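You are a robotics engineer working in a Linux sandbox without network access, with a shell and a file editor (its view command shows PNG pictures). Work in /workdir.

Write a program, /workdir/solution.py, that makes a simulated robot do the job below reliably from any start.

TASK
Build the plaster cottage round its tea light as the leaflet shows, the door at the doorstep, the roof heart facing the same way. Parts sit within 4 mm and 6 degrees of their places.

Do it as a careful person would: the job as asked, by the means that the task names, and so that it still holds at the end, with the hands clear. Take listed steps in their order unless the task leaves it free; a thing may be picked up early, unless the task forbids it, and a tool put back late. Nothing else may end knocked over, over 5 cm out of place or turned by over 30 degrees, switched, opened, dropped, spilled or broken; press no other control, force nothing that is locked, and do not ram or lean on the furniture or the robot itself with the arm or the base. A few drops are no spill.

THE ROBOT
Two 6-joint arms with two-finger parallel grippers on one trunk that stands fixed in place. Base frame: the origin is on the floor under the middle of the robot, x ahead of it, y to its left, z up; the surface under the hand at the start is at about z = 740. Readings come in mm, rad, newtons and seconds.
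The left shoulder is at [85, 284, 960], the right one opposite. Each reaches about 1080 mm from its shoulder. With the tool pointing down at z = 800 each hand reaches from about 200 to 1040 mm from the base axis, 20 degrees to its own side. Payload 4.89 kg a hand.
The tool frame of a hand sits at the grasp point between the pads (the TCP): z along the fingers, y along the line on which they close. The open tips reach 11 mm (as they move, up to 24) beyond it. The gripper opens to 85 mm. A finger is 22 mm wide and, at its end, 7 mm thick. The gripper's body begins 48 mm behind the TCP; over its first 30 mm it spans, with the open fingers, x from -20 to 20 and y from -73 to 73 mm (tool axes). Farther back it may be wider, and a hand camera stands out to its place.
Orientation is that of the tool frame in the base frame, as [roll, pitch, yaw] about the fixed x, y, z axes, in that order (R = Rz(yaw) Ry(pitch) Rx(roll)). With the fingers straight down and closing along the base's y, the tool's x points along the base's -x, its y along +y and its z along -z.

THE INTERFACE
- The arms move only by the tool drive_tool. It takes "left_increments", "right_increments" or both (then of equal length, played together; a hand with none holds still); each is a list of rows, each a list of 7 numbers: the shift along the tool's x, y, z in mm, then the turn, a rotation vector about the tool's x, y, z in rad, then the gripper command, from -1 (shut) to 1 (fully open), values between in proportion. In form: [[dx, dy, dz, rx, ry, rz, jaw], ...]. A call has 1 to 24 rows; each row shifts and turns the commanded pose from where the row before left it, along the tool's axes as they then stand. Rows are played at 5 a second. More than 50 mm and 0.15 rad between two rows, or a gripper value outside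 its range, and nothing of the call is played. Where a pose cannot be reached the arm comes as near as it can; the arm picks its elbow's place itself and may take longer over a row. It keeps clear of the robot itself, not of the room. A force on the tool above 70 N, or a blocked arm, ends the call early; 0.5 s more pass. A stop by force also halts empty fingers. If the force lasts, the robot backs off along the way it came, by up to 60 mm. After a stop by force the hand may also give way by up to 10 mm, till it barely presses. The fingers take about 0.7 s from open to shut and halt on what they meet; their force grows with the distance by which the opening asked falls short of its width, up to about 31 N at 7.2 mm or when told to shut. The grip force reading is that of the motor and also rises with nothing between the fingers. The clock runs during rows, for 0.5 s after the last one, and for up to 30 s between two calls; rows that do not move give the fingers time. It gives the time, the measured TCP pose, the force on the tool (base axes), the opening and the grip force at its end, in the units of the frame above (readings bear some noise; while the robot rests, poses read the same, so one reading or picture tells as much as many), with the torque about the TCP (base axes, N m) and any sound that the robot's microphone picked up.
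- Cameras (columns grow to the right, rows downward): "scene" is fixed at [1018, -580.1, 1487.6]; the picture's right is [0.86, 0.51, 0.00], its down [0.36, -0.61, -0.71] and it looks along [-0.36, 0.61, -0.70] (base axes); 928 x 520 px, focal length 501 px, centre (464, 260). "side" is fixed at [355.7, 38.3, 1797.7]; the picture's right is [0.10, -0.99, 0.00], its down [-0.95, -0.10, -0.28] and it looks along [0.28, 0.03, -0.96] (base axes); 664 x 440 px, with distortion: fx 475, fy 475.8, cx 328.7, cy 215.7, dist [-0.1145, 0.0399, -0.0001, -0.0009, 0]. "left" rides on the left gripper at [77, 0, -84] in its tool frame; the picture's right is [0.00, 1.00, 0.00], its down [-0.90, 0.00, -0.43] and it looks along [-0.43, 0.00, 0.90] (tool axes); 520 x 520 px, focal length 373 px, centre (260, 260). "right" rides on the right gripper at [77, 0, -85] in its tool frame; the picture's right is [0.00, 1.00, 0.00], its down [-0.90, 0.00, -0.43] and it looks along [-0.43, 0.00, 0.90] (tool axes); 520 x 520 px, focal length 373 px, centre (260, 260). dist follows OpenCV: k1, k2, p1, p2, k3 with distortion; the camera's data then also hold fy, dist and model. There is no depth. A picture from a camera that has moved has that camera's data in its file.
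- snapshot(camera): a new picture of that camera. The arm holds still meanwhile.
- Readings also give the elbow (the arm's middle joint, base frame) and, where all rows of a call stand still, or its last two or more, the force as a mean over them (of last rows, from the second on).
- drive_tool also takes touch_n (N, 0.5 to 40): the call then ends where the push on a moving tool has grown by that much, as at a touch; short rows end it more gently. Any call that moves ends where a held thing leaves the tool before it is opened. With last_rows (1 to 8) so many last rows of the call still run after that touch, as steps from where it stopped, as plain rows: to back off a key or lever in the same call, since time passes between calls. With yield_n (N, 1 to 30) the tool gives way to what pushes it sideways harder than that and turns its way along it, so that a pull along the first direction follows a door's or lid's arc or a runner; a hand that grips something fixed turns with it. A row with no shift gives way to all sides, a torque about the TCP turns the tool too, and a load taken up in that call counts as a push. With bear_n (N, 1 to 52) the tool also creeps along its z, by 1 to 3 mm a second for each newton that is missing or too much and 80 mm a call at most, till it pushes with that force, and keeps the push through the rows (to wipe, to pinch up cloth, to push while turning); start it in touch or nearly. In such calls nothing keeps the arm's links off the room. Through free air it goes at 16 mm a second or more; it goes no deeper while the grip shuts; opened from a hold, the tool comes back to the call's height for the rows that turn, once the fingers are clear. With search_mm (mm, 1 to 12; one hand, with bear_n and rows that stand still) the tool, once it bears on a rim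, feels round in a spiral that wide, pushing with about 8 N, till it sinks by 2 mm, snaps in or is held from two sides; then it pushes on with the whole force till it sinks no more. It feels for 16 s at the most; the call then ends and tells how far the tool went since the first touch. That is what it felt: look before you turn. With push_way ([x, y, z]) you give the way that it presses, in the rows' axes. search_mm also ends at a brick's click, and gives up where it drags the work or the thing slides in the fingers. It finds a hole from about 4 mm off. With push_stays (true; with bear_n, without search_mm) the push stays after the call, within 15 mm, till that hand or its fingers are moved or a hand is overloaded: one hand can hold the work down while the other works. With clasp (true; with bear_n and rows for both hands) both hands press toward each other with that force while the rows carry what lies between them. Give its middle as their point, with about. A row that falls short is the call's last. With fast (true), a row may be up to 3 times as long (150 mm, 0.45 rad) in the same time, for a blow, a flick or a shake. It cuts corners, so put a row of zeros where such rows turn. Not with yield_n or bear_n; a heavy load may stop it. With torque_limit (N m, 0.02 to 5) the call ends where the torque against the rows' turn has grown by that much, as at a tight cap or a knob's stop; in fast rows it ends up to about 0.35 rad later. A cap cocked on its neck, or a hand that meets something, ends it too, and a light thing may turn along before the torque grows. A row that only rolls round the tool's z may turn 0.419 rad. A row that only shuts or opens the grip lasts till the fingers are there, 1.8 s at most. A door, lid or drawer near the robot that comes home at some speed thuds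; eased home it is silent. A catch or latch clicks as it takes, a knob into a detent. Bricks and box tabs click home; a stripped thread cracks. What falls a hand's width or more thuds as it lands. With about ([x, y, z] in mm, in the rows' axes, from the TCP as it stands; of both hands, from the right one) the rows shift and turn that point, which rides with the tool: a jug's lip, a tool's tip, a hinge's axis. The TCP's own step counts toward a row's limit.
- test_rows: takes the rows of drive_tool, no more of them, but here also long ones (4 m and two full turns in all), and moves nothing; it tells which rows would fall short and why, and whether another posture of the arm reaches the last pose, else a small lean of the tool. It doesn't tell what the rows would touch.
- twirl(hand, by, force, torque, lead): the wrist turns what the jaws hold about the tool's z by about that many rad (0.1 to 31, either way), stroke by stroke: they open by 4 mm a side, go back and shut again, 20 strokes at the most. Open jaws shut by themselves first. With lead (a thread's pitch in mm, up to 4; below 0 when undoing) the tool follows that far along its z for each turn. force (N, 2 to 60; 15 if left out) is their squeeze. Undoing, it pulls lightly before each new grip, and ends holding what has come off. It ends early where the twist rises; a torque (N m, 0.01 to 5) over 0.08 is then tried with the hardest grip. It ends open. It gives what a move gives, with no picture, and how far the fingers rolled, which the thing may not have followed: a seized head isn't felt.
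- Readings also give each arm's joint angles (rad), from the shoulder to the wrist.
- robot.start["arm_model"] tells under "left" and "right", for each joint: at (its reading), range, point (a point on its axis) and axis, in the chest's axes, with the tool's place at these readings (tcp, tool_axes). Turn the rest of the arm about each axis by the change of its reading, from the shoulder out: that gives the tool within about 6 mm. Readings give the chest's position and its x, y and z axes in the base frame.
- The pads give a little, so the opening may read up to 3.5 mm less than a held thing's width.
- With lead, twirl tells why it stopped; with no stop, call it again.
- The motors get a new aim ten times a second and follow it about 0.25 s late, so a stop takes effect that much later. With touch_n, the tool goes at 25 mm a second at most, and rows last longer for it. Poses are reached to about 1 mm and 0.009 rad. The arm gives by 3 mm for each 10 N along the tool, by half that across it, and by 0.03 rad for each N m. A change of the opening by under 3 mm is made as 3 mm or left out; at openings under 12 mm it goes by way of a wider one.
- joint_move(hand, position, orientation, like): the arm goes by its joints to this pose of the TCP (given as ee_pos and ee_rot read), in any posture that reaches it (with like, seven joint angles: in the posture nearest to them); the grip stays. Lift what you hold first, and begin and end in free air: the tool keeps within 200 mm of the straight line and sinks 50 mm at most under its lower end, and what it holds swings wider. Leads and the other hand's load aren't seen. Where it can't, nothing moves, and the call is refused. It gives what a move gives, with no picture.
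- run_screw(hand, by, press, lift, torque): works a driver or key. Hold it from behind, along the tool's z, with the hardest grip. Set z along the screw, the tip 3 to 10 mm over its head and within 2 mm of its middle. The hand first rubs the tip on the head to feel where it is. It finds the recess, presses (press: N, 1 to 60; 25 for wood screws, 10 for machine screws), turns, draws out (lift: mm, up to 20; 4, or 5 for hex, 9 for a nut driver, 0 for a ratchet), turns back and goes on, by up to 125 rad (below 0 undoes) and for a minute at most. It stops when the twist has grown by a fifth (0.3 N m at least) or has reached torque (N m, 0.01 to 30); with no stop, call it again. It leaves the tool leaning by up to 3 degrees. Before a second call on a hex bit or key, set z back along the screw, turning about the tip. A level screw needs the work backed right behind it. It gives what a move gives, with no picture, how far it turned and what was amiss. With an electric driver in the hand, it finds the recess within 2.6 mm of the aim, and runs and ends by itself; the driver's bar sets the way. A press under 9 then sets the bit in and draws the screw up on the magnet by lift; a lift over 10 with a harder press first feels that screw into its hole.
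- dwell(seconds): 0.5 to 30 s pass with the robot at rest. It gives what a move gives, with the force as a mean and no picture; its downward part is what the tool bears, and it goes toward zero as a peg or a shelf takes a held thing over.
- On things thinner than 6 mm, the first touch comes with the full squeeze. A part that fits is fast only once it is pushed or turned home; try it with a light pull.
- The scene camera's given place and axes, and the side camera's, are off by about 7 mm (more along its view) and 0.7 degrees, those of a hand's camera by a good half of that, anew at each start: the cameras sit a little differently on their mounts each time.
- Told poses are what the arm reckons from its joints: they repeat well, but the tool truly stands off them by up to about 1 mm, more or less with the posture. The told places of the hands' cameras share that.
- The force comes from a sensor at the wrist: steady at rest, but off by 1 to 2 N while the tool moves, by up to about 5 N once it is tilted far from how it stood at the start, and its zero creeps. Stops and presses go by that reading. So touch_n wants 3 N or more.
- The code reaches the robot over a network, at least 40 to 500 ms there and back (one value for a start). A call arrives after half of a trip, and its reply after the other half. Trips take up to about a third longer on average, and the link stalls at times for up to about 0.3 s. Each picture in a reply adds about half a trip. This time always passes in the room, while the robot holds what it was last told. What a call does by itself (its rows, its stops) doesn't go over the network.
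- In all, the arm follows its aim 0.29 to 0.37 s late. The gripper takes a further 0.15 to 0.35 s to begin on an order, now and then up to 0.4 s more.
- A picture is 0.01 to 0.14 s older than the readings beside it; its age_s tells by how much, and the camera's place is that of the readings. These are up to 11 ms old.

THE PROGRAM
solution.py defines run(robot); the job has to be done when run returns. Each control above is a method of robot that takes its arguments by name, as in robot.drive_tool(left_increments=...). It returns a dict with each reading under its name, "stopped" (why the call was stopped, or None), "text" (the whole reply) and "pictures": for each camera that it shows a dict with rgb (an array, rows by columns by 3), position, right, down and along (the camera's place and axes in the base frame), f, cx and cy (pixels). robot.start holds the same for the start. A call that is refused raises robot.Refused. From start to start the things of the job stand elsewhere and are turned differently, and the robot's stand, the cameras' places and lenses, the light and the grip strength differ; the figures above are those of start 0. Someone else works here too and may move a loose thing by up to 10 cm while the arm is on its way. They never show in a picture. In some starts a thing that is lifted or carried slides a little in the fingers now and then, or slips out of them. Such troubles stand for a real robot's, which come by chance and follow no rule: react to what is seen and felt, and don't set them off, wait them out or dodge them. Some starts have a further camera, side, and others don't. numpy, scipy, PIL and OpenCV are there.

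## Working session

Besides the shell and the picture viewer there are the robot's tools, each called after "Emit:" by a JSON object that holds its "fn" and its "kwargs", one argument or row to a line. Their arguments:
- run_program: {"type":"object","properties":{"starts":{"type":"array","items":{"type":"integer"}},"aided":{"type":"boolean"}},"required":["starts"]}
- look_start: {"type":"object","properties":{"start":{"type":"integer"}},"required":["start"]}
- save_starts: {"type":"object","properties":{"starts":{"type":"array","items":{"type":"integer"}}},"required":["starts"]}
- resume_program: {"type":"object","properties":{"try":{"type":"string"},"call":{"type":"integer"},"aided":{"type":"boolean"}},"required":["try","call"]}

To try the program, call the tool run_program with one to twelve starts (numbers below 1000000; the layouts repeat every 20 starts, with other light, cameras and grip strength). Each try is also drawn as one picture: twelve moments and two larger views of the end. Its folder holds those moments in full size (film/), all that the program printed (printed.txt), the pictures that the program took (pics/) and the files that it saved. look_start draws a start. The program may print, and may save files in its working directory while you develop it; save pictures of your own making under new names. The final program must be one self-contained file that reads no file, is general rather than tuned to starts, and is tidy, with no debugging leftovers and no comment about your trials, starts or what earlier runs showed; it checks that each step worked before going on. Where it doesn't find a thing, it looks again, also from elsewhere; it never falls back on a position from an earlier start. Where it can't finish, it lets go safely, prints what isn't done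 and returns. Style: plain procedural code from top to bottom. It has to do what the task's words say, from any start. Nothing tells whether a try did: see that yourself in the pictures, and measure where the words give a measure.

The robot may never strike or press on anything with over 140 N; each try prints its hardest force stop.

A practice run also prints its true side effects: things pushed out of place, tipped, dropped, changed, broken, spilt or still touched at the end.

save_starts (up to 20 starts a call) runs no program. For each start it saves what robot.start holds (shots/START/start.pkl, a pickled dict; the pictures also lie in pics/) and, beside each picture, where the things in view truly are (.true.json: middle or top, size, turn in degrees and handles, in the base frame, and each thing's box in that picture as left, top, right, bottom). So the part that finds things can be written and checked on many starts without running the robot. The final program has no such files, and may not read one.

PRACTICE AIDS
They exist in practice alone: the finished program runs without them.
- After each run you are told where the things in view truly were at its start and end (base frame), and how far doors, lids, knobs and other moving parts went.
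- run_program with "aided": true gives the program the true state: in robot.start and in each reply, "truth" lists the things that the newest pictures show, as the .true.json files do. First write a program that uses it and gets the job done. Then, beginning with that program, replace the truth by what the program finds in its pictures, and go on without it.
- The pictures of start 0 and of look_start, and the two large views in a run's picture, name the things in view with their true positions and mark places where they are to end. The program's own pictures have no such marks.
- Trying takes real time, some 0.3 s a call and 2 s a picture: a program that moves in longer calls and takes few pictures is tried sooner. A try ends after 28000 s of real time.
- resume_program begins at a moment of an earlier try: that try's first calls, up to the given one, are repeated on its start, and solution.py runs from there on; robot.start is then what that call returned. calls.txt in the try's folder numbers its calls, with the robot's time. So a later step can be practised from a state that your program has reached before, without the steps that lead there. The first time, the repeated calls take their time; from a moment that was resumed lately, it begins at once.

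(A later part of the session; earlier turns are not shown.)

```bash
cd /workdir; cat src/2_vision.py src/4_find.py
```

```text
# ---------------------------------------------------------------- fitting shapes to pictures

MOUNT = {hand: np.eye(4) for hand in HANDS}
SPREAD = 0.3  # pixels by which blur may move all outlines outward


def camera_pose(view):
    return view["camera"] @ MOUNT[view["hand"]]


def project(view, points):
    """Pixels of points that are given in the camera's frame."""
    return points[..., :2] / np.maximum(points[..., 2:], 1.0) * view["f"] + view["centre"]


def visible_edges(shape, seat, view, others):
    """Indices and weights of the edge points that the view shows of a shape standing at seat."""
    camera = camera_pose(view)
    eye = apply(inverse(seat), camera[:3, 3])
    towards = unit(eye - shape["points"])
    first, second = np.sum(shape["first"] * towards, 1), np.sum(shape["second"] * towards, 1)
    outline = first * second < 0
    points = apply(inverse(camera) @ seat, shape["points"])
    pixels = project(view, points)
    inside = (points[:, 2] > 30) & np.all((pixels > 4) & (pixels < np.array(view["image"].shape[1::-1]) - 5), 1)
    index = np.nonzero(inside & (outline | (shape["sharp"] & (first > 0) & (first + second > 0.3))))[0]
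    blockers = [(shape, seat, -0.15), (gripper(round(view["width"]), False), view["tool"], 1.0)]
    blockers += [(other, pose, 0.6) for other, pose in others]
    for other, pose, grow in blockers:
        if len(index):
            local = apply(inverse(pose) @ seat, shape["points"][index])
            index = index[~hides(other, apply(inverse(pose), camera[:3, 3]), local, grow)]
    foreshortening = np.linalg.norm(np.cross(shape["tangents"], towards), axis=1)
    return index, (np.where(outline, 1.0, 0.5) * foreshortening)[index]


def edge_peaks(view, pixels, normals, span):
    """The strongest picture edges across each pixel: their offsets along the normal and their strengths."""
    offsets = np.arange(-span - 1, span + 1.1, 0.5)
    profile = 0
    for sideways in (-1.2, 0, 1.2):
        line = (pixels + sideways * normals[:, ::-1] * (1, -1))[:, None] + offsets[:, None] * normals[:, None]
        profile = profile + cv2.remap(view["image"], line.astype(np.float32), None, cv2.INTER_LINEAR,
                                      borderMode=cv2.BORDER_REPLICATE)
    slope = np.linalg.norm(ndimage.gaussian_filter1d(profile / 3, 1.2, axis=1, order=1), axis=2) * 2 / np.sqrt(3)
    before, here, after = slope[:, :-2], slope[:, 1:-1], slope[:, 2:]
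    strength = np.where((here > before) & (here >= after) & (here > 2), here / (here + 8), 0)
    where = offsets[1:-1] + np.clip(0.25 * (after - before) / (2 * here - before - after + 1e-6), -0.25, 0.25)
    best = np.argsort(-strength, axis=1)[:, :3 + span // 4]
    return np.take_along_axis(where, best, 1), np.take_along_axis(strength, best, 1)


def edge_motion(shape, index, view, seat, frame):
    """Pixels and normals of edge points, and how they move with the part's six freedoms and with blur."""
    to_camera = inverse(camera_pose(view))
    points = apply(to_camera @ seat, shape["points"][index])
    tangents = shape["tangents"][index] @ (to_camera @ seat)[:3, :3].T
    slant = points[:, :2] / points[:, 2:]
    normals = unit((tangents[:, :2] - slant * tangents[:, 2:])[:, ::-1] * (1, -1))
    pull = np.c_[normals, -np.sum(normals * slant, 1)] * view["f"] / points[:, 2:]
    axes, pivot = (to_camera @ frame)[:3, :3], (to_camera @ frame)[:3, 3]
    outward = np.sum((shape["first"] + shape["second"])[index] @ (to_camera @ seat)[:3, :3].T * unit(pull), 1)
    return project(view, points), normals, np.c_[pull @ axes, np.radians(np.cross(points - pivot, pull)) @ axes,
                                                 np.clip(2 * outward, -1, 1)]


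def settle(motion, where, strength, weights, step, prior, widths):
    """Pulls the edge points onto the picture edges near them; gives the step and each point's agreement."""
    for width in widths:
        share = strength * np.exp(-0.5 * ((where - (motion @ step)[:, None]) / width) ** 2)
        total = share.sum(1) + 1e-9
        pull = 0.4 * weights * total / (total + 0.15)
        step = np.linalg.solve(motion.T @ (motion * pull[:, None]) + np.eye(len(step)),
                               motion.T @ (pull * (share * where).sum(1) / total) - prior)
    return step, np.max(strength * np.exp(-0.5 * (where - (motion @ step)[:, None]) ** 2), axis=1)


def search(motion, where, strength, weights, span):
    """Tries steps at random over the allowed range; gives the one that puts most points on edges."""
    some = np.linspace(0, len(motion) - 1, min(len(motion), 350)).astype(int)
    motion, where, strength, weights = motion[some], where[some], strength[some], weights[some]
    width = max(1.2, span / 12)
    offsets = np.arange(-span - 1, span + 2)
    table = np.max(strength[:, None] * np.exp(-0.5 * ((offsets[:, None] - where[:, None]) / width) ** 2), axis=2)
    steps = np.random.default_rng(0).uniform(-2, 2, (2500, motion.shape[1]))
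    steps[:500] *= np.linspace(0, 0.5, 500)[:, None]
    columns = np.clip(np.rint(steps @ motion.T).astype(int) + span + 1, 0, len(offsets) - 1)
    scores = table[np.arange(len(motion)), columns] @ weights
    tried = [settle(motion, where, strength, weights, step, 0, (width, width, 1.2, 0.8))
             for step in steps[np.argsort(-scores)[:8]]]
    return max(tried, key=lambda t: t[1] @ weights - 0.25 * t[0] @ t[0])[0]


def fit(shape, pose, sigma, views, others=(), frame=None, wide=True):
    """Fits a shape to the edges in the views; gives its pose and the share of its edges that were seen.

    sigma tells how far the pose may be off along and about the axes of frame (by default,
    level axes at the shape's middle).
    """
    sigma = np.r_[sigma, SPREAD]
    free = sigma > 0
    frame = shift(*apply(pose, shape["middle"])) if frame is None else frame
    local, change, support = inverse(frame) @ pose, np.zeros(7), 0.0
    for passage in range(3 if wide else 2):
        seen, moved = [], frame @ twist(change)
        for view in views:
            index, weights = visible_edges(shape, moved @ local, view, others)
            if len(index):
                seen.append((view, weights, *edge_motion(shape, index, view, moved @ local, moved)))
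        if sum(len(s[1]) for s in seen) < 12:
            return pose, 0.0
        weights = np.concatenate([s[1] for s in seen])
        motion = np.vstack([s[4] for s in seen])[:, free] * sigma[free]
        searching = wide and passage == 0
        span = int(np.clip(2.5 * np.percentile(np.linalg.norm(motion, axis=1), 90), 4, 48)) if searching else 4
        where, strength = map(np.vstack, zip(*[edge_peaks(s[0], s[2], s[3], span) for s in seen]))
        where -= np.concatenate([s[4][:, 6:] for s in seen]) * change[6]
        step = search(motion, where, strength, weights, span) if searching else np.zeros(free.sum())
        step, agreement = settle(motion, where, strength, weights, step, change[free] / sigma[free],
                                 (1.5, 1.2, 1.0, 0.7, 0.7))
        change[free] += step * sigma[free]
        support = np.clip(agreement / 0.3 - 0.5, 0, 1) @ weights / weights.sum()
    return twist(untwist(frame @ twist(change) @ local)), support


# ---------------------------------------------------------------- finding things

def bare_table(view):
    """One where the view shows the table's teal top, else zero."""
    logs = np.log(cv2.GaussianBlur(view["image"], (0, 0), 0.8) + 6)
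    tint, brightness = logs[..., 1:] - logs[..., :1], logs.mean(2)
    teal = (tint.min(2) > 0.2) & (brightness > 3.9)
    if teal.sum() < 500:
        return np.zeros(teal.shape, np.float32)
    typical = np.median(tint[teal], axis=0)
    along, across = (tint @ way / (typical @ typical) for way in (typical, typical[::-1] * (1, -1)))
    bare = (along > 0.55) & (along < 1.3) & (np.abs(across) < 0.14) & (brightness > np.median(brightness[teal]) - 1)
    bare = cv2.morphologyEx(bare.astype(np.float32), cv2.MORPH_OPEN, np.ones((5, 5)))
    return cv2.morphologyEx(bare, cv2.MORPH_CLOSE, np.ones((5, 5)))


def cast(view, picture, corner, cell, size, heights):
    """What a picture shows along the view's line of sight to each cell of a grid (layer, x, y)."""
    camera, grid = camera_pose(view), np.zeros((len(heights), *size, *picture.shape[2:]), np.float32)
    lens = np.c_[np.eye(3)[:, :2] * view["f"], np.r_[view["centre"], 1]] @ inverse(camera)[:3]
    for layer in np.nonzero(heights < camera[2, 3] - 30)[0]:
        cells = np.c_[(0, cell, 0, 0), (cell, 0, 0, 0), (*corner, heights[layer], 1)]
        grid[layer] = cv2.warpPerspective(picture, lens @ cells, size[::-1],
                                          flags=cv2.WARP_INVERSE_MAP | cv2.INTER_LINEAR)
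    return grid


def carve(views):
    """A grid over the table: one where something may be, falling to zero where views see the table through it."""
    return np.exp(-sum(cast(view, bare_table(view), GRID_CORNER, CELL, GRID_SIZE, TABLE + LAYERS)
                       for view in views) ** 2)


SLOTS = [shift(x, y, 8) for x in (-66, 66) for y in (-35, 35)]
TURNS = {"base": 360, "leaflet": 360, "slab": 360, "light": 1, "chimney": 1}


def footprint(kind, pose):
    """The outline on the table of a thing's lowest part."""
    corners = apply(pose, SHAPES[kind]["corners"])
    low = corners[corners[:, 2] < corners[:, 2].min() + 13.5, :2]
    return low[ConvexHull(low).vertices]


def stamp(outline, size):
    """A polygon, given in cells, as a grid of zeros and ones."""
    grid = np.zeros(size, np.uint8)
    return cv2.fillConvexPoly(grid, np.rint(outline[:, ::-1] * 16).astype(np.int32), 1, cv2.LINE_8, 4)


def covered(things, margin):
    """The cells that lie within a margin of these things' footprints."""
    cells = np.zeros(GRID_SIZE, np.uint8)
    for thing in things:
        cells |= stamp((footprint(thing["kind"], thing["pose"]) - GRID_CORNER) / CELL, GRID_SIZE)
    return cv2.distanceTransform(1 - cells, cv2.DIST_L2, 5) <= margin / CELL


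def footprint_matches(kind, rest, floor, count):
    """Poses at which a thing's footprint matches the map of the table best."""
    reach = np.linalg.norm(footprint(kind, rest), axis=1).max()
    half = int(reach / CELL) + 5
    yaws = np.arange(0, TURNS.get(kind, 180), np.clip(300 // reach, 3, 10))
    scores = []
    for yaw in yaws:
        inside = stamp(footprint(kind, turn("z", yaw) @ rest) / CELL + half, (2 * half + 1,) * 2)
        around = cv2.dilate(inside, cv2.getStructuringElement(cv2.MORPH_ELLIPSE, (7, 7))) - inside
        scores.append(cv2.filter2D(floor, -1, inside / inside.sum() - around / around.sum(),
                                   borderType=cv2.BORDER_REPLICATE))
    scores, poses = np.array(scores), []
    best = scores.max(0)
    for _ in range(count):
        i, j = np.unravel_index(best.argmax(), best.shape)
        if best[i, j] < 0.3:
            break
        here = scores[:, i, j] - best[i, j]
        while here.max() > -0.25:
            yaw = yaws[here.argmax()]
            poses.append(shift(*GRID_CORNER + CELL * np.array([i, j]), TABLE) @ turn("z", yaw) @ rest)
            here[np.abs((yaws - yaw + 180) % 360 - 180) < 20] = -1
        cv2.circle(best, (int(j), int(i)), half // 2 + 2, 0, -1)
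    return poses


def clues(view, kind):
    """Three maps of a view: nearness to edges that no known thing explains, background, and all but the hand."""
    grey, things = cv2.GaussianBlur(view["image"].mean(2), (0, 0), 1.0), solids()
    edges = cv2.Canny(*(np.int16(16 * cv2.Sobel(grey, -1, k, 1 - k)) for k in (1, 0)), 200, 400, L2gradient=True)
    for shape, pose in things:
        index, _ = visible_edges(shape, pose, view, [other for other in things if other[1] is not pose])
        for end in (-1, 0, 1):
            points = shape["points"][index] + end * shape["spacing"] / 3 * shape["tangents"][index]
            for pixel in np.rint(project(view, apply(inverse(camera_pose(view)) @ pose, points))).astype(int):
                cv2.circle(edges, pixel.tolist(), 3, 0, -1)
    clear = np.ones(grey.shape, np.float32)
    for corners in gripper(round(view["width"]), False)["solids"][:8]:
        pixels = project(view, apply(inverse(camera_pose(view)) @ view["tool"], corners))
        cv2.fillConvexPoly(clear, cv2.convexHull(np.clip(pixels, -2000, 2000).astype(np.int32)), 0)
    clear = cv2.erode(clear, np.ones((9, 9)))
    red, _, blue = cv2.split(cv2.GaussianBlur(view["image"], (0, 0), 1.5) + 6)
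    background = np.maximum(bare_table(view), (blue < 0.72 * red) & (kind != "light")) * clear
    edges[cv2.erode(background, np.ones((7, 7))) > 0] = 0
    near = np.exp(-0.5 * (cv2.distanceTransform(255 - edges, cv2.DIST_L2, 5) / 2.5) ** 2)
    return np.dstack([(near - cv2.GaussianBlur(near, (0, 0), 12)) * clear, background, clear])


def evidence(kind, views, corner, cell, size):
    """Grids (x, y, z) of how well the views agree on an unexplained edge, and of where no part can be."""
    heights = corner[2] + cell * np.arange(size[2])
    sums = sum(cast(view, clues(view, kind), corner[:2], cell, size[:2], heights) for view in views).transpose(3, 1, 2, 0)
    cells = corner + cell * np.indices(size).transpose(1, 2, 3, 0)
    barred = np.maximum(ndimage.minimum_filter(1 - np.exp(-sums[1] ** 2), 3), cells[..., 2] < TABLE - 2)
    for shape, pose in solids():
        corners = apply(pose, shape["corners"])
        near = np.all((cells > corners.min(0)) & (cells < corners.max(0)), 3)
        barred[near] += solid_gaps(shape, apply(inverse(pose), cells[near])).min(1, initial=0) < -2
    return sums[0] / (sums[2] + 2), barred


def tumbled_matches(kind, near, views, count=8):
    """Poses, in any attitude, at which a part's edges match what the views show round a point."""
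    shape, random, cell, size = SHAPES[kind], np.random.default_rng(0), 2.0, (160, 160, 84)
    corner = np.r_[near[:2] - 160, TABLE - 8]
    edges, barred = evidence(kind, views, corner, cell, size)
    points = (shape["points"][random.permutation(len(shape["points"]))[:120]] - shape["middle"]) / cell

    def scores(grid, places, turns):
        cells = np.rint(points @ turns.as_matrix().transpose(0, 2, 1) + places[:, None]).astype(int)
        return grid.ravel()[np.ravel_multi_index(cells.transpose(2, 0, 1), size, mode="clip")].mean(1)

    seeds = 50000
    turns = (Rotation.from_rotvec(random.normal(0, 0.5, (seeds, 3)) * random.random((seeds, 1)) ** 2)
             * Rotation.from_rotvec(random.uniform(0, 2 * np.pi, (seeds, 1)) * (0, 0, 1))
             * Rotation.create_group("O")[random.integers(24, size=seeds)])
    lowest = (points @ turns.as_matrix()[:, 2].T).min(0)
    places = np.c_[random.normal(80, 24, (seeds, 2)), 4 - lowest + 55 * random.random(seeds) ** 4]
    for blur, kept in ((3.0, 600), (2.0, 400), (1.0, 200), (0.5, 100)):
        grid = ndimage.gaussian_filter(edges - 0.3 * barred, blur)
        best = scores(grid, places, turns)
        chosen = np.argsort(-best)[:kept]
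        best, places, turns = best[chosen], places[chosen], turns[chosen]
        for _ in range(80):
            stride = blur * random.random((kept, 1))
            shifted = places + stride * random.normal(size=(kept, 3))
            turned = Rotation.from_rotvec(stride * random.normal(size=(kept, 3)) * 3 / shape["radius"]) * turns
            tried = scores(grid, shifted, turned)
            better = (tried > best)[:, None]
            best, places = np.maximum(best, tried), np.where(better, shifted, places)
            turns = Rotation.from_quat(np.where(better, turned.as_quat(), turns.as_quat()))
    poses = []
    for k in np.argsort(-best):
        pose = twist(np.r_[corner + cell * places[k], turns[k].as_rotvec(degrees=True)])
        if len(poses) < count and all(max(np.divide(apart(pose, other), (5, 12))) > 1 for other in poses):
            poses.append(pose)
    flips = [np.eye(4)] + [turn(axis, 180) for axis in "xy"]
    return [pose @ flip @ shift(*-shape["middle"]) for pose in poses for flip in flips]


def adopt(guesses, wanted, views, sigma, least):
    """Fits the guesses, each a kind and a pose, and adds the best of the wanted kinds to the known things."""
    others, wanted = solids(), list(wanted)
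    fits = [(kind, *fit(SHAPES[kind], pose, sigma, views, others)) for kind, pose in guesses]
    taken = []
    for kind, pose, support in sorted(fits, key=lambda f: -f[2]):
        middle = apply(pose, SHAPES[kind]["middle"])
        clash = any(solid_gaps(shape, apply(inverse(seat), [middle])).min() < 1 for shape, seat in taken)
        if kind in wanted and support > least and not clash and gap(SHAPES[kind], pose, taken) > -2.5:
            wanted.remove(kind)
            taken.append((SHAPES[kind], pose))
            THINGS.append({"kind": kind, "pose": pose, "support": support})
    return wanted


def find_on_table(wanted, floor, views, least):
    """Looks for the wanted kinds where the table is not yet accounted for; gives those that it missed."""
    floor = np.where(covered(THINGS, 3), 0, floor).astype(np.float32)
    guesses = [(kind, pose) for kind in sorted(set(wanted))
               for pose in footprint_matches(kind, np.eye(4), floor, wanted.count(kind) + 2)]
    return adopt(guesses, wanted, views, (3.5, 3.5, 0, 0, 0, 4), least)


def find_in_rack(wanted, views):
    """Looks for the wanted walls in the rack's slots; gives those that it missed."""
    slots = [known("rack")["pose"] @ slot for slot in SLOTS] if known("rack") else []
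    guesses = [(kind, slot) for kind in sorted(set(wanted)) for slot in slots]
    return adopt(guesses, wanted, views, (3, 3, 0, 0, 0, 2), 0.75)


def map_clutter(full):
    """Notes, layer by layer, how far each cell is from whatever the known things do not account for."""
    free = full[0] < 0.6
    beyond_edge = np.maximum.accumulate(free, axis=0) | ~free.any(0)
    unknown = ndimage.binary_opening(~free & beyond_edge & ~covered(THINGS, 15), np.ones((5, 5)))
    walls = (np.logical_and.accumulate(~free[::-1], axis=0)[::-1] & free.any(0)
             | np.logical_and.accumulate(~free[:, ::-1], axis=1)[:, ::-1] & free.any(1)[:, None])
    columns = np.logical_and.accumulate((full >= 0.6) & unknown & (walls | (LAYERS <= 130)[:, None, None]), axis=0)
    STATE["clutter"] = np.minimum(
        [cv2.distanceTransform(np.uint8(~layer), cv2.DIST_L2, 5) for layer in columns], 200) * CELL


def calibrate(hand, views):
    """Works out how the camera sits on this hand from its views of the cottage base."""
    base, shape, sightings = known("base"), SHAPES["base"], []
    for view in views:
        if view["hand"] == hand and len(visible_edges(shape, base["pose"], view, solids(base))[0]) > 150:
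            pose, support = fit(shape, base["pose"], (5, 5, 3, 0.6, 0.6, 1.5), [view], solids(base))
            pose, support = fit(shape, pose, (3, 3, 3, 2, 2, 2), [view], solids(base), wide=False)
            points = shape["points"][visible_edges(shape, pose, view, solids(base))[0][::8]]
            if support > 0.65:
                sightings.append((view, points, project(view, apply(inverse(camera_pose(view)) @ pose, points))))

    def misfit(values):
        seat = base["pose"] @ shift(*values[6:8]) @ turn("z", values[8])
        errors = [(project(view, apply(inverse(view["camera"] @ twist(values)) @ seat, points)) - pixels).ravel()
                  for view, points, pixels in sightings]
        return np.concatenate(errors + [values / (4, 4, 4, 0.4, 0.4, 0.4, 20, 20, 5)])

    result = least_squares(misfit, np.zeros(9), loss="soft_l1")
    note("calibrate", hand, len(sightings), result.x, np.std(result.fun))  #DEV
    MOUNT[hand] = twist(result.x)
    base["pose"] = base["pose"] @ shift(*result.x[6:8]) @ turn("z", result.x[8])
    return len(sightings)
```

```bash
cd /workdir; cat src/5_survey.py; echo ------------; sed -n 120,211p dev/src_021/7_handle.py; echo -----------; cat dev/wrap.py dev/mk.sh dev/build.sh dev/st.py dev/lg.sh dev/tl.py; ls dev
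```

```text
# ---------------------------------------------------------------- looking round

SURVEY = {"right": [(470, -330, 0, 0), (620, -250, 140, 0), (760, -320, 0, 10), (760, -60, 0, 10),
                    (740, -40, -100, 0), (500, -40, -70, 0)],
          "left": [(470, 120, 30, 0), (740, 120, -30, 10), (700, 180, 100, 0), (760, 360, -10, 10),
                   (640, 300, -140, 0), (450, 330, -10, 0)]}
WALLS = ("door wall", "heart wall", "side wall")


def overview(variant):
    """Views of the whole table from high up; each variant looks from other places."""
    views = []
    for hand, stations in SURVEY.items():
        for x, y, yaw, pitch in stations:
            aside = np.array([np.sin(2.0 * variant), np.sin(3.7 * variant)])
            station = shift(x + 25 * aside[0], y + 40 * aside[1], TABLE + 360) @ turn("z", yaw * (1 - aside[0] ** 2 / 3))
            if travel(hand, station @ turn("y", -pitch) @ DOWN):
                views.append(take_view(hand))
    return views


def views_of(hand, point, count, distance, slant=0):
    """Views of a point from up to count sides; a slant makes them more oblique."""
    stations = []
    for yaw in range(0, 360, 30):
        for lean in (0, 15, 30):
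            pose = shift(*point) @ turn("y", -lean) @ turn("z", yaw) @ DOWN @ turn("y", -slant) @ shift(z=-distance)
            if strain(hand, pose) < 2 and room(hand, pose, JAW[hand], solids(), load_of(hand)) > 15:
                stations.append((posture(hand, pose)[2], yaw, pose))
                break
    stations.sort(key=lambda station: station[0])
    chosen = np.unique(np.linspace(0, len(stations) - 1, min(count, len(stations))).round().astype(int))
    return [take_view(hand) for k in chosen if travel(hand, stations[k][2])]


def close_views(point):
    """Oblique views of a point from all round, by the nearer hand."""
    return views_of("left" if point[1] > 0 else "right", point, 5, 160, 15)


def calibrate_cameras(views):
    """Finds the base roughly, then each camera's mount from far and near views of it."""
    full = carve(views)
    THINGS.clear()
    find_on_table(["leaflet"] * 2, full[0], views, 0.3)
    if find_on_table(["base"], full[0], views, 0.3):
        return False
    map_clutter(full)
    for hand in HANDS:
        calibrate(hand, views)
        if calibrate(hand, views + views_of(hand, apply(known("base")["pose"], (0, 0, 20)), 4, 140)) < 3:
            return False
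    return True


def cottage():
    """The base and all that is built on it."""
    return [known("base")] + [thing for thing in THINGS if thing.get("step")]


def done(step):
    return any(thing.get("step") is step for thing in THINGS)


def measure_cottage(views, others=(), start=None):
    """Finds the cottage near where it was, or near another start; tells whether it was seen there."""
    pieces = cottage()
    seats = [inverse(pieces[0]["pose"]) @ thing["pose"] for thing in pieces]
    start = pieces[0]["pose"] if start is None else start
    whole = joined([(SHAPES[thing["kind"]], seat) for thing, seat in zip(pieces, seats)])
    pose, support = fit(whole, shift(z=TABLE - start[2, 3]) @ start, (2, 2, 0.5, 0, 0, 1), views,
                        solids(*pieces) + list(others))
    note("cottage", support, untwist(inverse(start) @ pose), pose[2, 3])  #DEV
    if support > 0.5:
        for thing, seat in zip(pieces, seats):
            thing["pose"] = twist(untwist(pose @ seat))
    return support > 0.5


def in_place(thing, step):
    """Whether a part sits in a step's seat."""
    middle = shift(*SHAPES[thing["kind"]]["middle"])
    distance, angle = min((apart(seat_of(step) @ middle, thing["pose"] @ same @ middle)
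                           for same in likenesses(thing["kind"])), key=lambda offset: offset[1])
    return distance < 2.5 and angle < 4


def built_support(thing, views):
    """The share of a built-in part's edges that the views show; one if it is out of their sight."""
    shape, others = SHAPES[thing["kind"]], solids(thing)
    if sum(visible_edges(shape, thing["pose"], view, others)[1].sum() for view in views) < 30:
        return 1.0
    return fit(shape, thing["pose"], (0.7, 0.7, 0.3, 0.7, 0.7, 0.7), views, others, wide=False)[1]


def doubtful(views):
    """The built-in parts that the views do not show where they were put."""
    note("built", [round(float(built_support(thing, views)), 2) for thing in cottage()[1:]])  #DEV
    return [thing for thing in cottage()[1:] if built_support(thing, views) < 0.5]


def find_astray(kind, near, views, least):
    """Looks for a part in any attitude round a point, in the views and then from close by; gives it, or None."""
    shape, sigma = SHAPES[kind], (2, 2, 2, 3, 3, 3)
    fits = [fit(shape, pose, sigma, views, solids()) for pose in tumbled_matches(kind, near, views)]
    pose, support = max(fits, key=lambda f: f[1])
    note("astray", kind, near, support, apply(pose, shape["middle"]), pose[:3, 2])  #DEV
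    near = apply(pose, shape["middle"]) if support > 0.6 else np.r_[near[:2], TABLE + 30]
    views = views + close_views(near)
    fits += [fit(shape, pose, sigma, views, solids()) for pose in tumbled_matches(kind, near, views)]
    if adopt([(kind, pose) for pose, support in fits if support > 0.45], [kind], views, sigma, least):
        note("!! not found", kind, max(f[1] for f in fits))  #DEV
        return None
    THINGS[-1]["tumbled"] = True
    note("found", kind, THINGS[-1]["support"], middle_of(THINGS[-1]), THINGS[-1]["pose"][:3, 2])  #DEV
    return THINGS[-1]


def review_cottage(views):
    """Takes back the steps whose parts have left their seats, and counts in parts that lie in a seat."""
    if doubtful(views):
        views = views + close_views(middle_of(known("base")) + (0, 0, 50))
    for thing in doubtful(views):
        support = built_support(thing, views)
        forget(thing)
        if not find_astray(thing["kind"], middle_of(thing), views, max(0.6, support + 0.1)) and support > 0.3:
            THINGS.append(thing)
    for step, thing in itertools.product(STEPS, THINGS):
        if not done(step) and "step" not in thing and thing["kind"] == step["kind"] and in_place(thing, step):
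            thing.update(step=step, pose=seat_of(step))


def take_stock(views):
    """Finds everything anew; tells whether the cottage was seen."""
    full, wanted = carve(views), [step["kind"] for step in STEPS if not done(step)]
    elsewhere = footprint_matches("base", np.eye(4), full[0], 3)
    if not any(measure_cottage(views, start=start) for start in [None] + elsewhere):
        return False
    STATE["last seen"] += [(thing["kind"], middle_of(thing)) for thing in THINGS if "step" not in thing]
    THINGS[:] = cottage()
    find_on_table(["leaflet"] * 2, full[0], views, 0.4)
    find_on_table(["rack"], full[0], views, 0.35)
    missing = find_in_rack([kind for kind in wanted if kind in WALLS], views)
    missing = find_on_table(missing + [kind for kind in wanted if kind not in WALLS], full[0], views, 0.75)
    find_on_table(["mould"] * 2, full[0], views, 0.55)
    map_clutter(full)
    note("stock", [(t["kind"], *np.round(t["pose"][:2, 3]).tolist(), round(float(t["support"]), 2)) for t in THINGS if not t.get("step")]); note("missing", missing)  #DEV
    for kind in missing:
        for near in likely_places(kind, full[0]):
            if find_astray(kind, near, views, 0.62):
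                break
    review_cottage(views)
    map_clutter(full)
    return True


def likely_places(kind, floor):
    """Where to look for a missing part: where it was last seen, and where the table is not accounted for."""
    places = [place for seen, place in STATE["last seen"][::-1] if seen == kind
              and all(np.linalg.norm(middle_of(thing) - place) > 15 for thing in THINGS if thing["kind"] == kind)]
    floor = np.where(covered(THINGS, 3), 0, floor).astype(np.float32)
    return places[:1] + [pose[:3, 3] for pose in footprint_matches("light", np.eye(4), floor, 2)]
------------
    def tool_at(height, nudge=(0, 0)):
        return shift(z=height) @ seat_of(step) @ shift(*nudge) @ likeness @ inverse(hold["pose"])

    def measure(part_in_sight):
        view = take_view(hand)
        return (holds(hand) and (not part_in_sight or measure_held(hand, view))
                and ("spot" in step or measure_cottage([view], [(shape, held_pose(hand))])))

    top = step["entries"][0]
    if not (holds(hand) and travel(hand, tool_at(top + 18)) and measure(True)):
        return False
    for entry in step["entries"]:
        for nudge in NUDGES:
            move(hand, tool_at(entry + 3.5, nudge), 3, touch_n=5)
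            if not measure(entry == top):
                return False
            steer(hand, tool_at(entry + 3, nudge), apply(hold["pose"], foot), tolerance)
            depth = 0 if entry == step["entries"][-1] else entry - 8
            height = lower(hand, seat_of(step)[2, 3] + depth, entry - depth)
            note("lowered", nudge, height, reading(hand, "force"), reading(hand, "torque"), untwist(inverse(seat_of(step) @ likeness) @ held_pose(hand)))  #DEV
            if not holds(hand):
                return False
            if height < 3.5:
                break
            lift(hand, entry - depth + 4 - height)
        else:
            return False
    return True


def put_back(hand):
    """Sets the held part down where it came from; if it has left the fingers, just opens them."""
    hold = HELD[hand]
    if holds(hand):
        lift(hand, 75 if hold["thing"]["kind"] == "side wall" else 30)
        spot = {"kind": hold["thing"]["kind"], "spot": hold["grasp"]["source"], "entries": (10,)}
        insert(hand, spot, np.eye(4))
    let_go(hand)


def inspect(hand, thing, step):
    """Looks whether a part that was let go sits in its place, from more sides if need be."""
    shape, views = SHAPES[thing["kind"]], [take_view(hand)]
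    for sigma in ((1.5, 1.5, 0, 0, 0, 2), (3, 3, 3, 4, 4, 4)):
        views = views or views_of(hand, apply(thing["pose"], shape["middle"]), 3, 120)
        if measure_cottage(views, [(shape, thing["pose"])]):
            seat = seat_of(step)
            pose, support = fit(shape, seat, sigma, views, solids(thing), seat @ shift(*shape["middle"]))
            distance, angle = apart(seat @ shift(*shape["middle"]), pose @ shift(*shape["middle"]))
            note("inspect", step["name"], support, untwist(inverse(seat) @ pose))  #DEV
            if support > 0.6 and distance < 3 and angle < 4:
                thing.update(pose=pose, step=step)
                return True
        views = []
    return False


def attempt(step):
    """One try at a step: takes a fitting part to its seat and checks it there."""
    plans = [(plan_grip(thing, thing["pose"], seat_of(step)), thing)
             for thing in THINGS if thing["kind"] == step["kind"] and not thing.get("step")]
    plans = [plan for plan in plans if plan[0]]
    if not plans:
        return False
    grasp, thing = min(plans, key=lambda plan: plan[0]["cost"])
    hand = grasp["hand"]
    if not pick(thing, grasp):
        return False
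    if not insert(hand, step, grasp["likeness"]):
        note("!! insert failed", reading(hand, "gripper_width"), tool_pose(hand)[:3, 3])  #DEV
        put_back(hand)
        return False
    let_go(hand)
    return inspect(hand, thing, step)


def run(robot):
    wake(robot)
    views = overview(0)
    calibrate_cameras(views)
    take_stock(views)
    for step in STEPS:
        note("=====", step["name"], STATE["reading"]["time"])  #DEV
        for variant in range(1, 4):
            if attempt(step):
                break
            take_stock(overview(variant))
        else:
            print("Not done:", step["name"])
            break
    for hand in HANDS:
        travel(hand, PARKED[hand])
-----------


import pickle, traceback, os, re
LOG = open("log.txt", "w")
VIEWS = []
FITS = []
TRUTH = []
CALLS = [0]
def note(*a):
    print(*[np.round(x, 2) if isinstance(x, (np.ndarray, float, np.floating)) else x for x in a], file=LOG, flush=True)
np.set_printoptions(suppress=True, linewidth=200)
class Spy:
    def __init__(self, robot): self.robot = robot; self.start = robot.start; self.Refused = robot.Refused
    def __getattr__(self, name):
        def call(**k):
            r = getattr(self.robot, name)(**k); CALLS[0] += 1
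            m = re.search(r"heard[^\n]*", r.get("text", ""))
            if m: note("!! SOUND", m.group(0), "call", CALLS[0])
            if name == "snapshot": TRUTH[:] = [r.get("truth")]
            return r
        return call
_take_view, _fit, _run = take_view, fit, run
def take_view(hand):
    v = _take_view(hand); v["n"] = len(VIEWS); v["time"] = STATE["reading"]["time"]
    VIEWS.append({**v, "image": v["image"].astype(np.uint8), "mount": MOUNT[hand].copy(), "truth": TRUTH[0], "call": CALLS[0],
                  "things": [(t["kind"], t["pose"].copy(), t.get("step", {}).get("name")) for t in THINGS],
                  "held": {h: (HELD[h]["thing"]["kind"], HELD[h]["pose"].copy()) for h in HELD}})
    note("  view", v["n"], hand, v["time"], "call", CALLS[0])
    return v
def fit(shape, pose, sigma, views, others=(), frame=None, wide=True):
    r = _fit(shape, pose, sigma, views, others, frame, wide)
    if 0 < len(views) <= 4:
        for v in views:
            idx, w = visible_edges(shape, r[0], v, others)
            FITS.append((v["n"], next((k for k in SHAPES if SHAPES[k] is shape), "cottage"), r[1], pose, r[0],
                         project(v, apply(inverse(camera_pose(v)) @ r[0], shape["points"][idx])).astype(np.float32)))
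    return r
def run(robot):
    try:
        _run(Spy(robot))
    except Exception:
        note(traceback.format_exc()); print("CRASH", traceback.format_exc()[-300:])
    note("end", STATE["reading"]["time"])
    pickle.dump((VIEWS, FITS), open("views.pkl", "wb"))
    pickle.dump((THINGS, STATE["clutter"].astype(np.float16), MOUNT, PIVOT, LENS), open("state.pkl", "wb"))
#!/bin/sh
cd /workdir; sh dev/build.sh; cat src/[0-9]*.py dev/wrap.py > solution.py; python3 -c "import ast;ast.parse(open('/workdir/solution.py').read())"
#!/bin/sh
cd /workdir; cat src/[0-9]*.py dev/note.py > ${1:-dev/sol.py}
"""st.py run : one compact line per start"""
import sys,glob,re
for d in sorted(glob.glob(f'/workdir/runs/{sys.argv[1]}*'),key=lambda d:int(d.split('start')[-1])):
    out=[];cur=None
    for l in open(d+'/log.txt'):
        if l.startswith('====='): out.append('|'+''.join(w[0] for w in l.split()[1:-1])+':')
        elif l.startswith('lowered'):
            h=float(re.search(r'\) (\S+)',l).group(1)); out.append('.' if h<2 else f'({h:.0f})')
        elif 'SLID' in l:
            if not(out and out[-1].startswith('S')): v=l[l.index('[')+1:l.index(']')].split(); out.append(f'S[{float(v[0]):.0f},{float(v[2]):.0f},{float(v[4]):.0f}]')
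        elif 'left the tool' in l: out.append('DROP')
        elif l.startswith('stock'): out.append(' survey ')
        elif l.startswith('missing') and '[]' not in l: out.append('miss'+l[7:].strip()[:40])
        elif l.startswith('!!'): out.append('!'+l[3:].strip()[:22]+'!')
        elif l.startswith('no way'): out.append('noway')
        elif l.startswith('pick') and float(re.search(r'(left|right) (\S+)',l).group(2))<0.75: out.append('P'+re.search(r'(left|right) (\S+)',l).group(2))
        elif l.startswith('Traceback'): out.append('CRASH')
        elif l.startswith('end'): out.append(' t='+l.split()[1])
    print(d.split('start')[-1],''.join(out)[:int(sys.argv[2]) if len(sys.argv)>2 else 330])
#!/bin/sh
# lg.sh run [from-pattern]
f=$(ls -d /workdir/runs/*$1 | tail -1)/log.txt
if [ -n "$2" ]; then sed -n "/$2/,\$p" $f; else cat $f; fi | grep -v -e "^steer" -e LENS | sed 's/stopped in row \([0-9]*\) ([a-z]* hand): the force on the tool changed by as much as was asked; the commanded pose now lies on the row.s line, as far along as the tool got/touch \1/' | tr -s ' ' | cut -c1-190 | awk '/^ view/{printf "v%s c%s ", $2,$6; next}{print}'
import sys,pickle,numpy as np,cv2,time
sys.path.insert(0,'/workdir/dev')
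import sol
from sol import *
np.set_printoptions(precision=2,suppress=True,linewidth=200)
def P(pos,rot):
    T=shift(*pos); T[:3,:3]=Rotation.from_euler('xyz',rot).as_matrix(); return T
def mkview(v):
    p=v['pic']; h=v['hand']; R=np.array([p['right'],p['down'],p['along']]).T
    C=shift(*p['position']); C[:3,:3]=Rotation.from_matrix(R).as_matrix()
    if 'r' in v: tools={k:P(v['r'][k+'_ee_pos'],v['r'][k+'_ee_rot']) for k in HANDS}; w=v['r'][h+'_gripper_width']
    else: tools={h:P(v['pos'],v['rot'])}; w=v['width']
    return dict(hand=h,camera=C,f=p['f'],centre=np.array([p['cx']-.5,p['cy']-.5]),image=p['rgb'].astype(np.float32),tool=tools[h],tools=tools,width=w,tag=v['tag'])
def load(f): return [mkview(v) for v in pickle.load(open(f,'rb'))]
def usecal():
    C=pickle.load(open('/workdir/dev/cal3.pkl','rb'))
    for h in HANDS: MOUNT[h]=twist(np.r_[C[h][:3],np.degrees(C[h][3:6])])
def show(view,items,others=(),size=640,half=None,allpts=False):
    """items: list of (shape,pose)"""
    pts=[]
    for sh,T in items:
        idx,w=visible_edges(sh,T,view,[o for o in others if o[1] is not T])
        pts.append((project(view,apply(inverse(camera_pose(view))@T,sh['points'][idx])),w))
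    if half==0 or not len(pts) or not len(pts[0][0]): c=np.array([260,260.]); half=260
    else:
        lo,hi=pts[0][0].min(0),pts[0][0].max(0); c=(lo+hi)/2; half=half or (hi-lo).max()/2+12
    s=size/2/half
    im=cv2.warpAffine(view['image'].astype(np.uint8),np.array([[s,0,size/2-c[0]*s],[0,s,size/2-c[1]*s]]),(size,size),flags=cv2.INTER_CUBIC)
    for p,w in pts:
        for q,k in zip((p-c)*s+size/2,w): cv2.circle(im,tuple(np.rint(q*8).astype(int)),10,(255,0,0) if k==1 else (0,0,255),-1,cv2.LINE_AA,3)
    return im
def text(im,t): cv2.putText(im,t,(4,16),0,0.5,(255,255,0),1); return im
def save(ims,cols,f='/workdir/dev/m.png'):
    h=max(i.shape[0] for i in ims); w=max(i.shape[1] for i in ims)
    W=np.zeros((h*((len(ims)+cols-1)//cols),w*cols,3),np.uint8)
    for k,i in enumerate(ims): W[k//cols*h:k//cols*h+i.shape[0],k%cols*w:k%cols*w+i.shape[1]]=i
    cv2.imwrite(f,W[...,::-1])
def at(x,y,yaw,z=740): return shift(x,y,z)@turn('z',yaw)
import glob,json
def survey(s):
    f=glob.glob(f'/workdir/runs/00[67]_start{s}/views.pkl')[0]
    vs=pickle.load(open(f,'rb'))
    for v in vs: v['image']=v['image'].astype(np.float32)
    return vs
def truth(s):
    out=[]
    for f in sorted(glob.glob(f'/workdir/shots/{s}/pics/*.true.json')):
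        for t in json.load(open(f))['things']:
            if not any(np.allclose(t['centre'],o['centre']) for o in out): out.append(t)
    return out
2_vision_old.py
ba.py
build.sh
cal3.pkl
cams.py
e1.py
e2.py
e3.py
e4.py
e5.py
e6.py
e7.py
e8.py
f1.py
f2.py
f3.py
f4.py
f5.py
found0.pkl
found1.pkl
found10.pkl
found11.pkl
found12.pkl
found13.pkl
found14.pkl
found15.pkl
found16.pkl
found17.pkl
found18.pkl
found19.pkl
found2.pkl
found3.pkl
found4.pkl
found5.pkl
found6.pkl
found7.pkl
found8.pkl
found9.pkl
g1.py
g2.py
g3.py
h1.py
h2.py
h3.py
l1.py
lg.sh
lib0.py
m.png
m2.png
m3.png
mk.sh
mont.py
mv.py
mv2.py
mvc.py
n1.py
n2.py
note.py
o1.txt
o2.txt
p1.py
r1.py
r2.py
r5.py
r6.py
r7.py
rect.py
scenes0.png
scenes12.png
scenes16.png
scenes4.png
scenes8.png
sol.py
src_021
st.py
sub.py
summ.py
t1.py
t2.py
t3.py
tl.py
v.py
wrap.py
z.py
```

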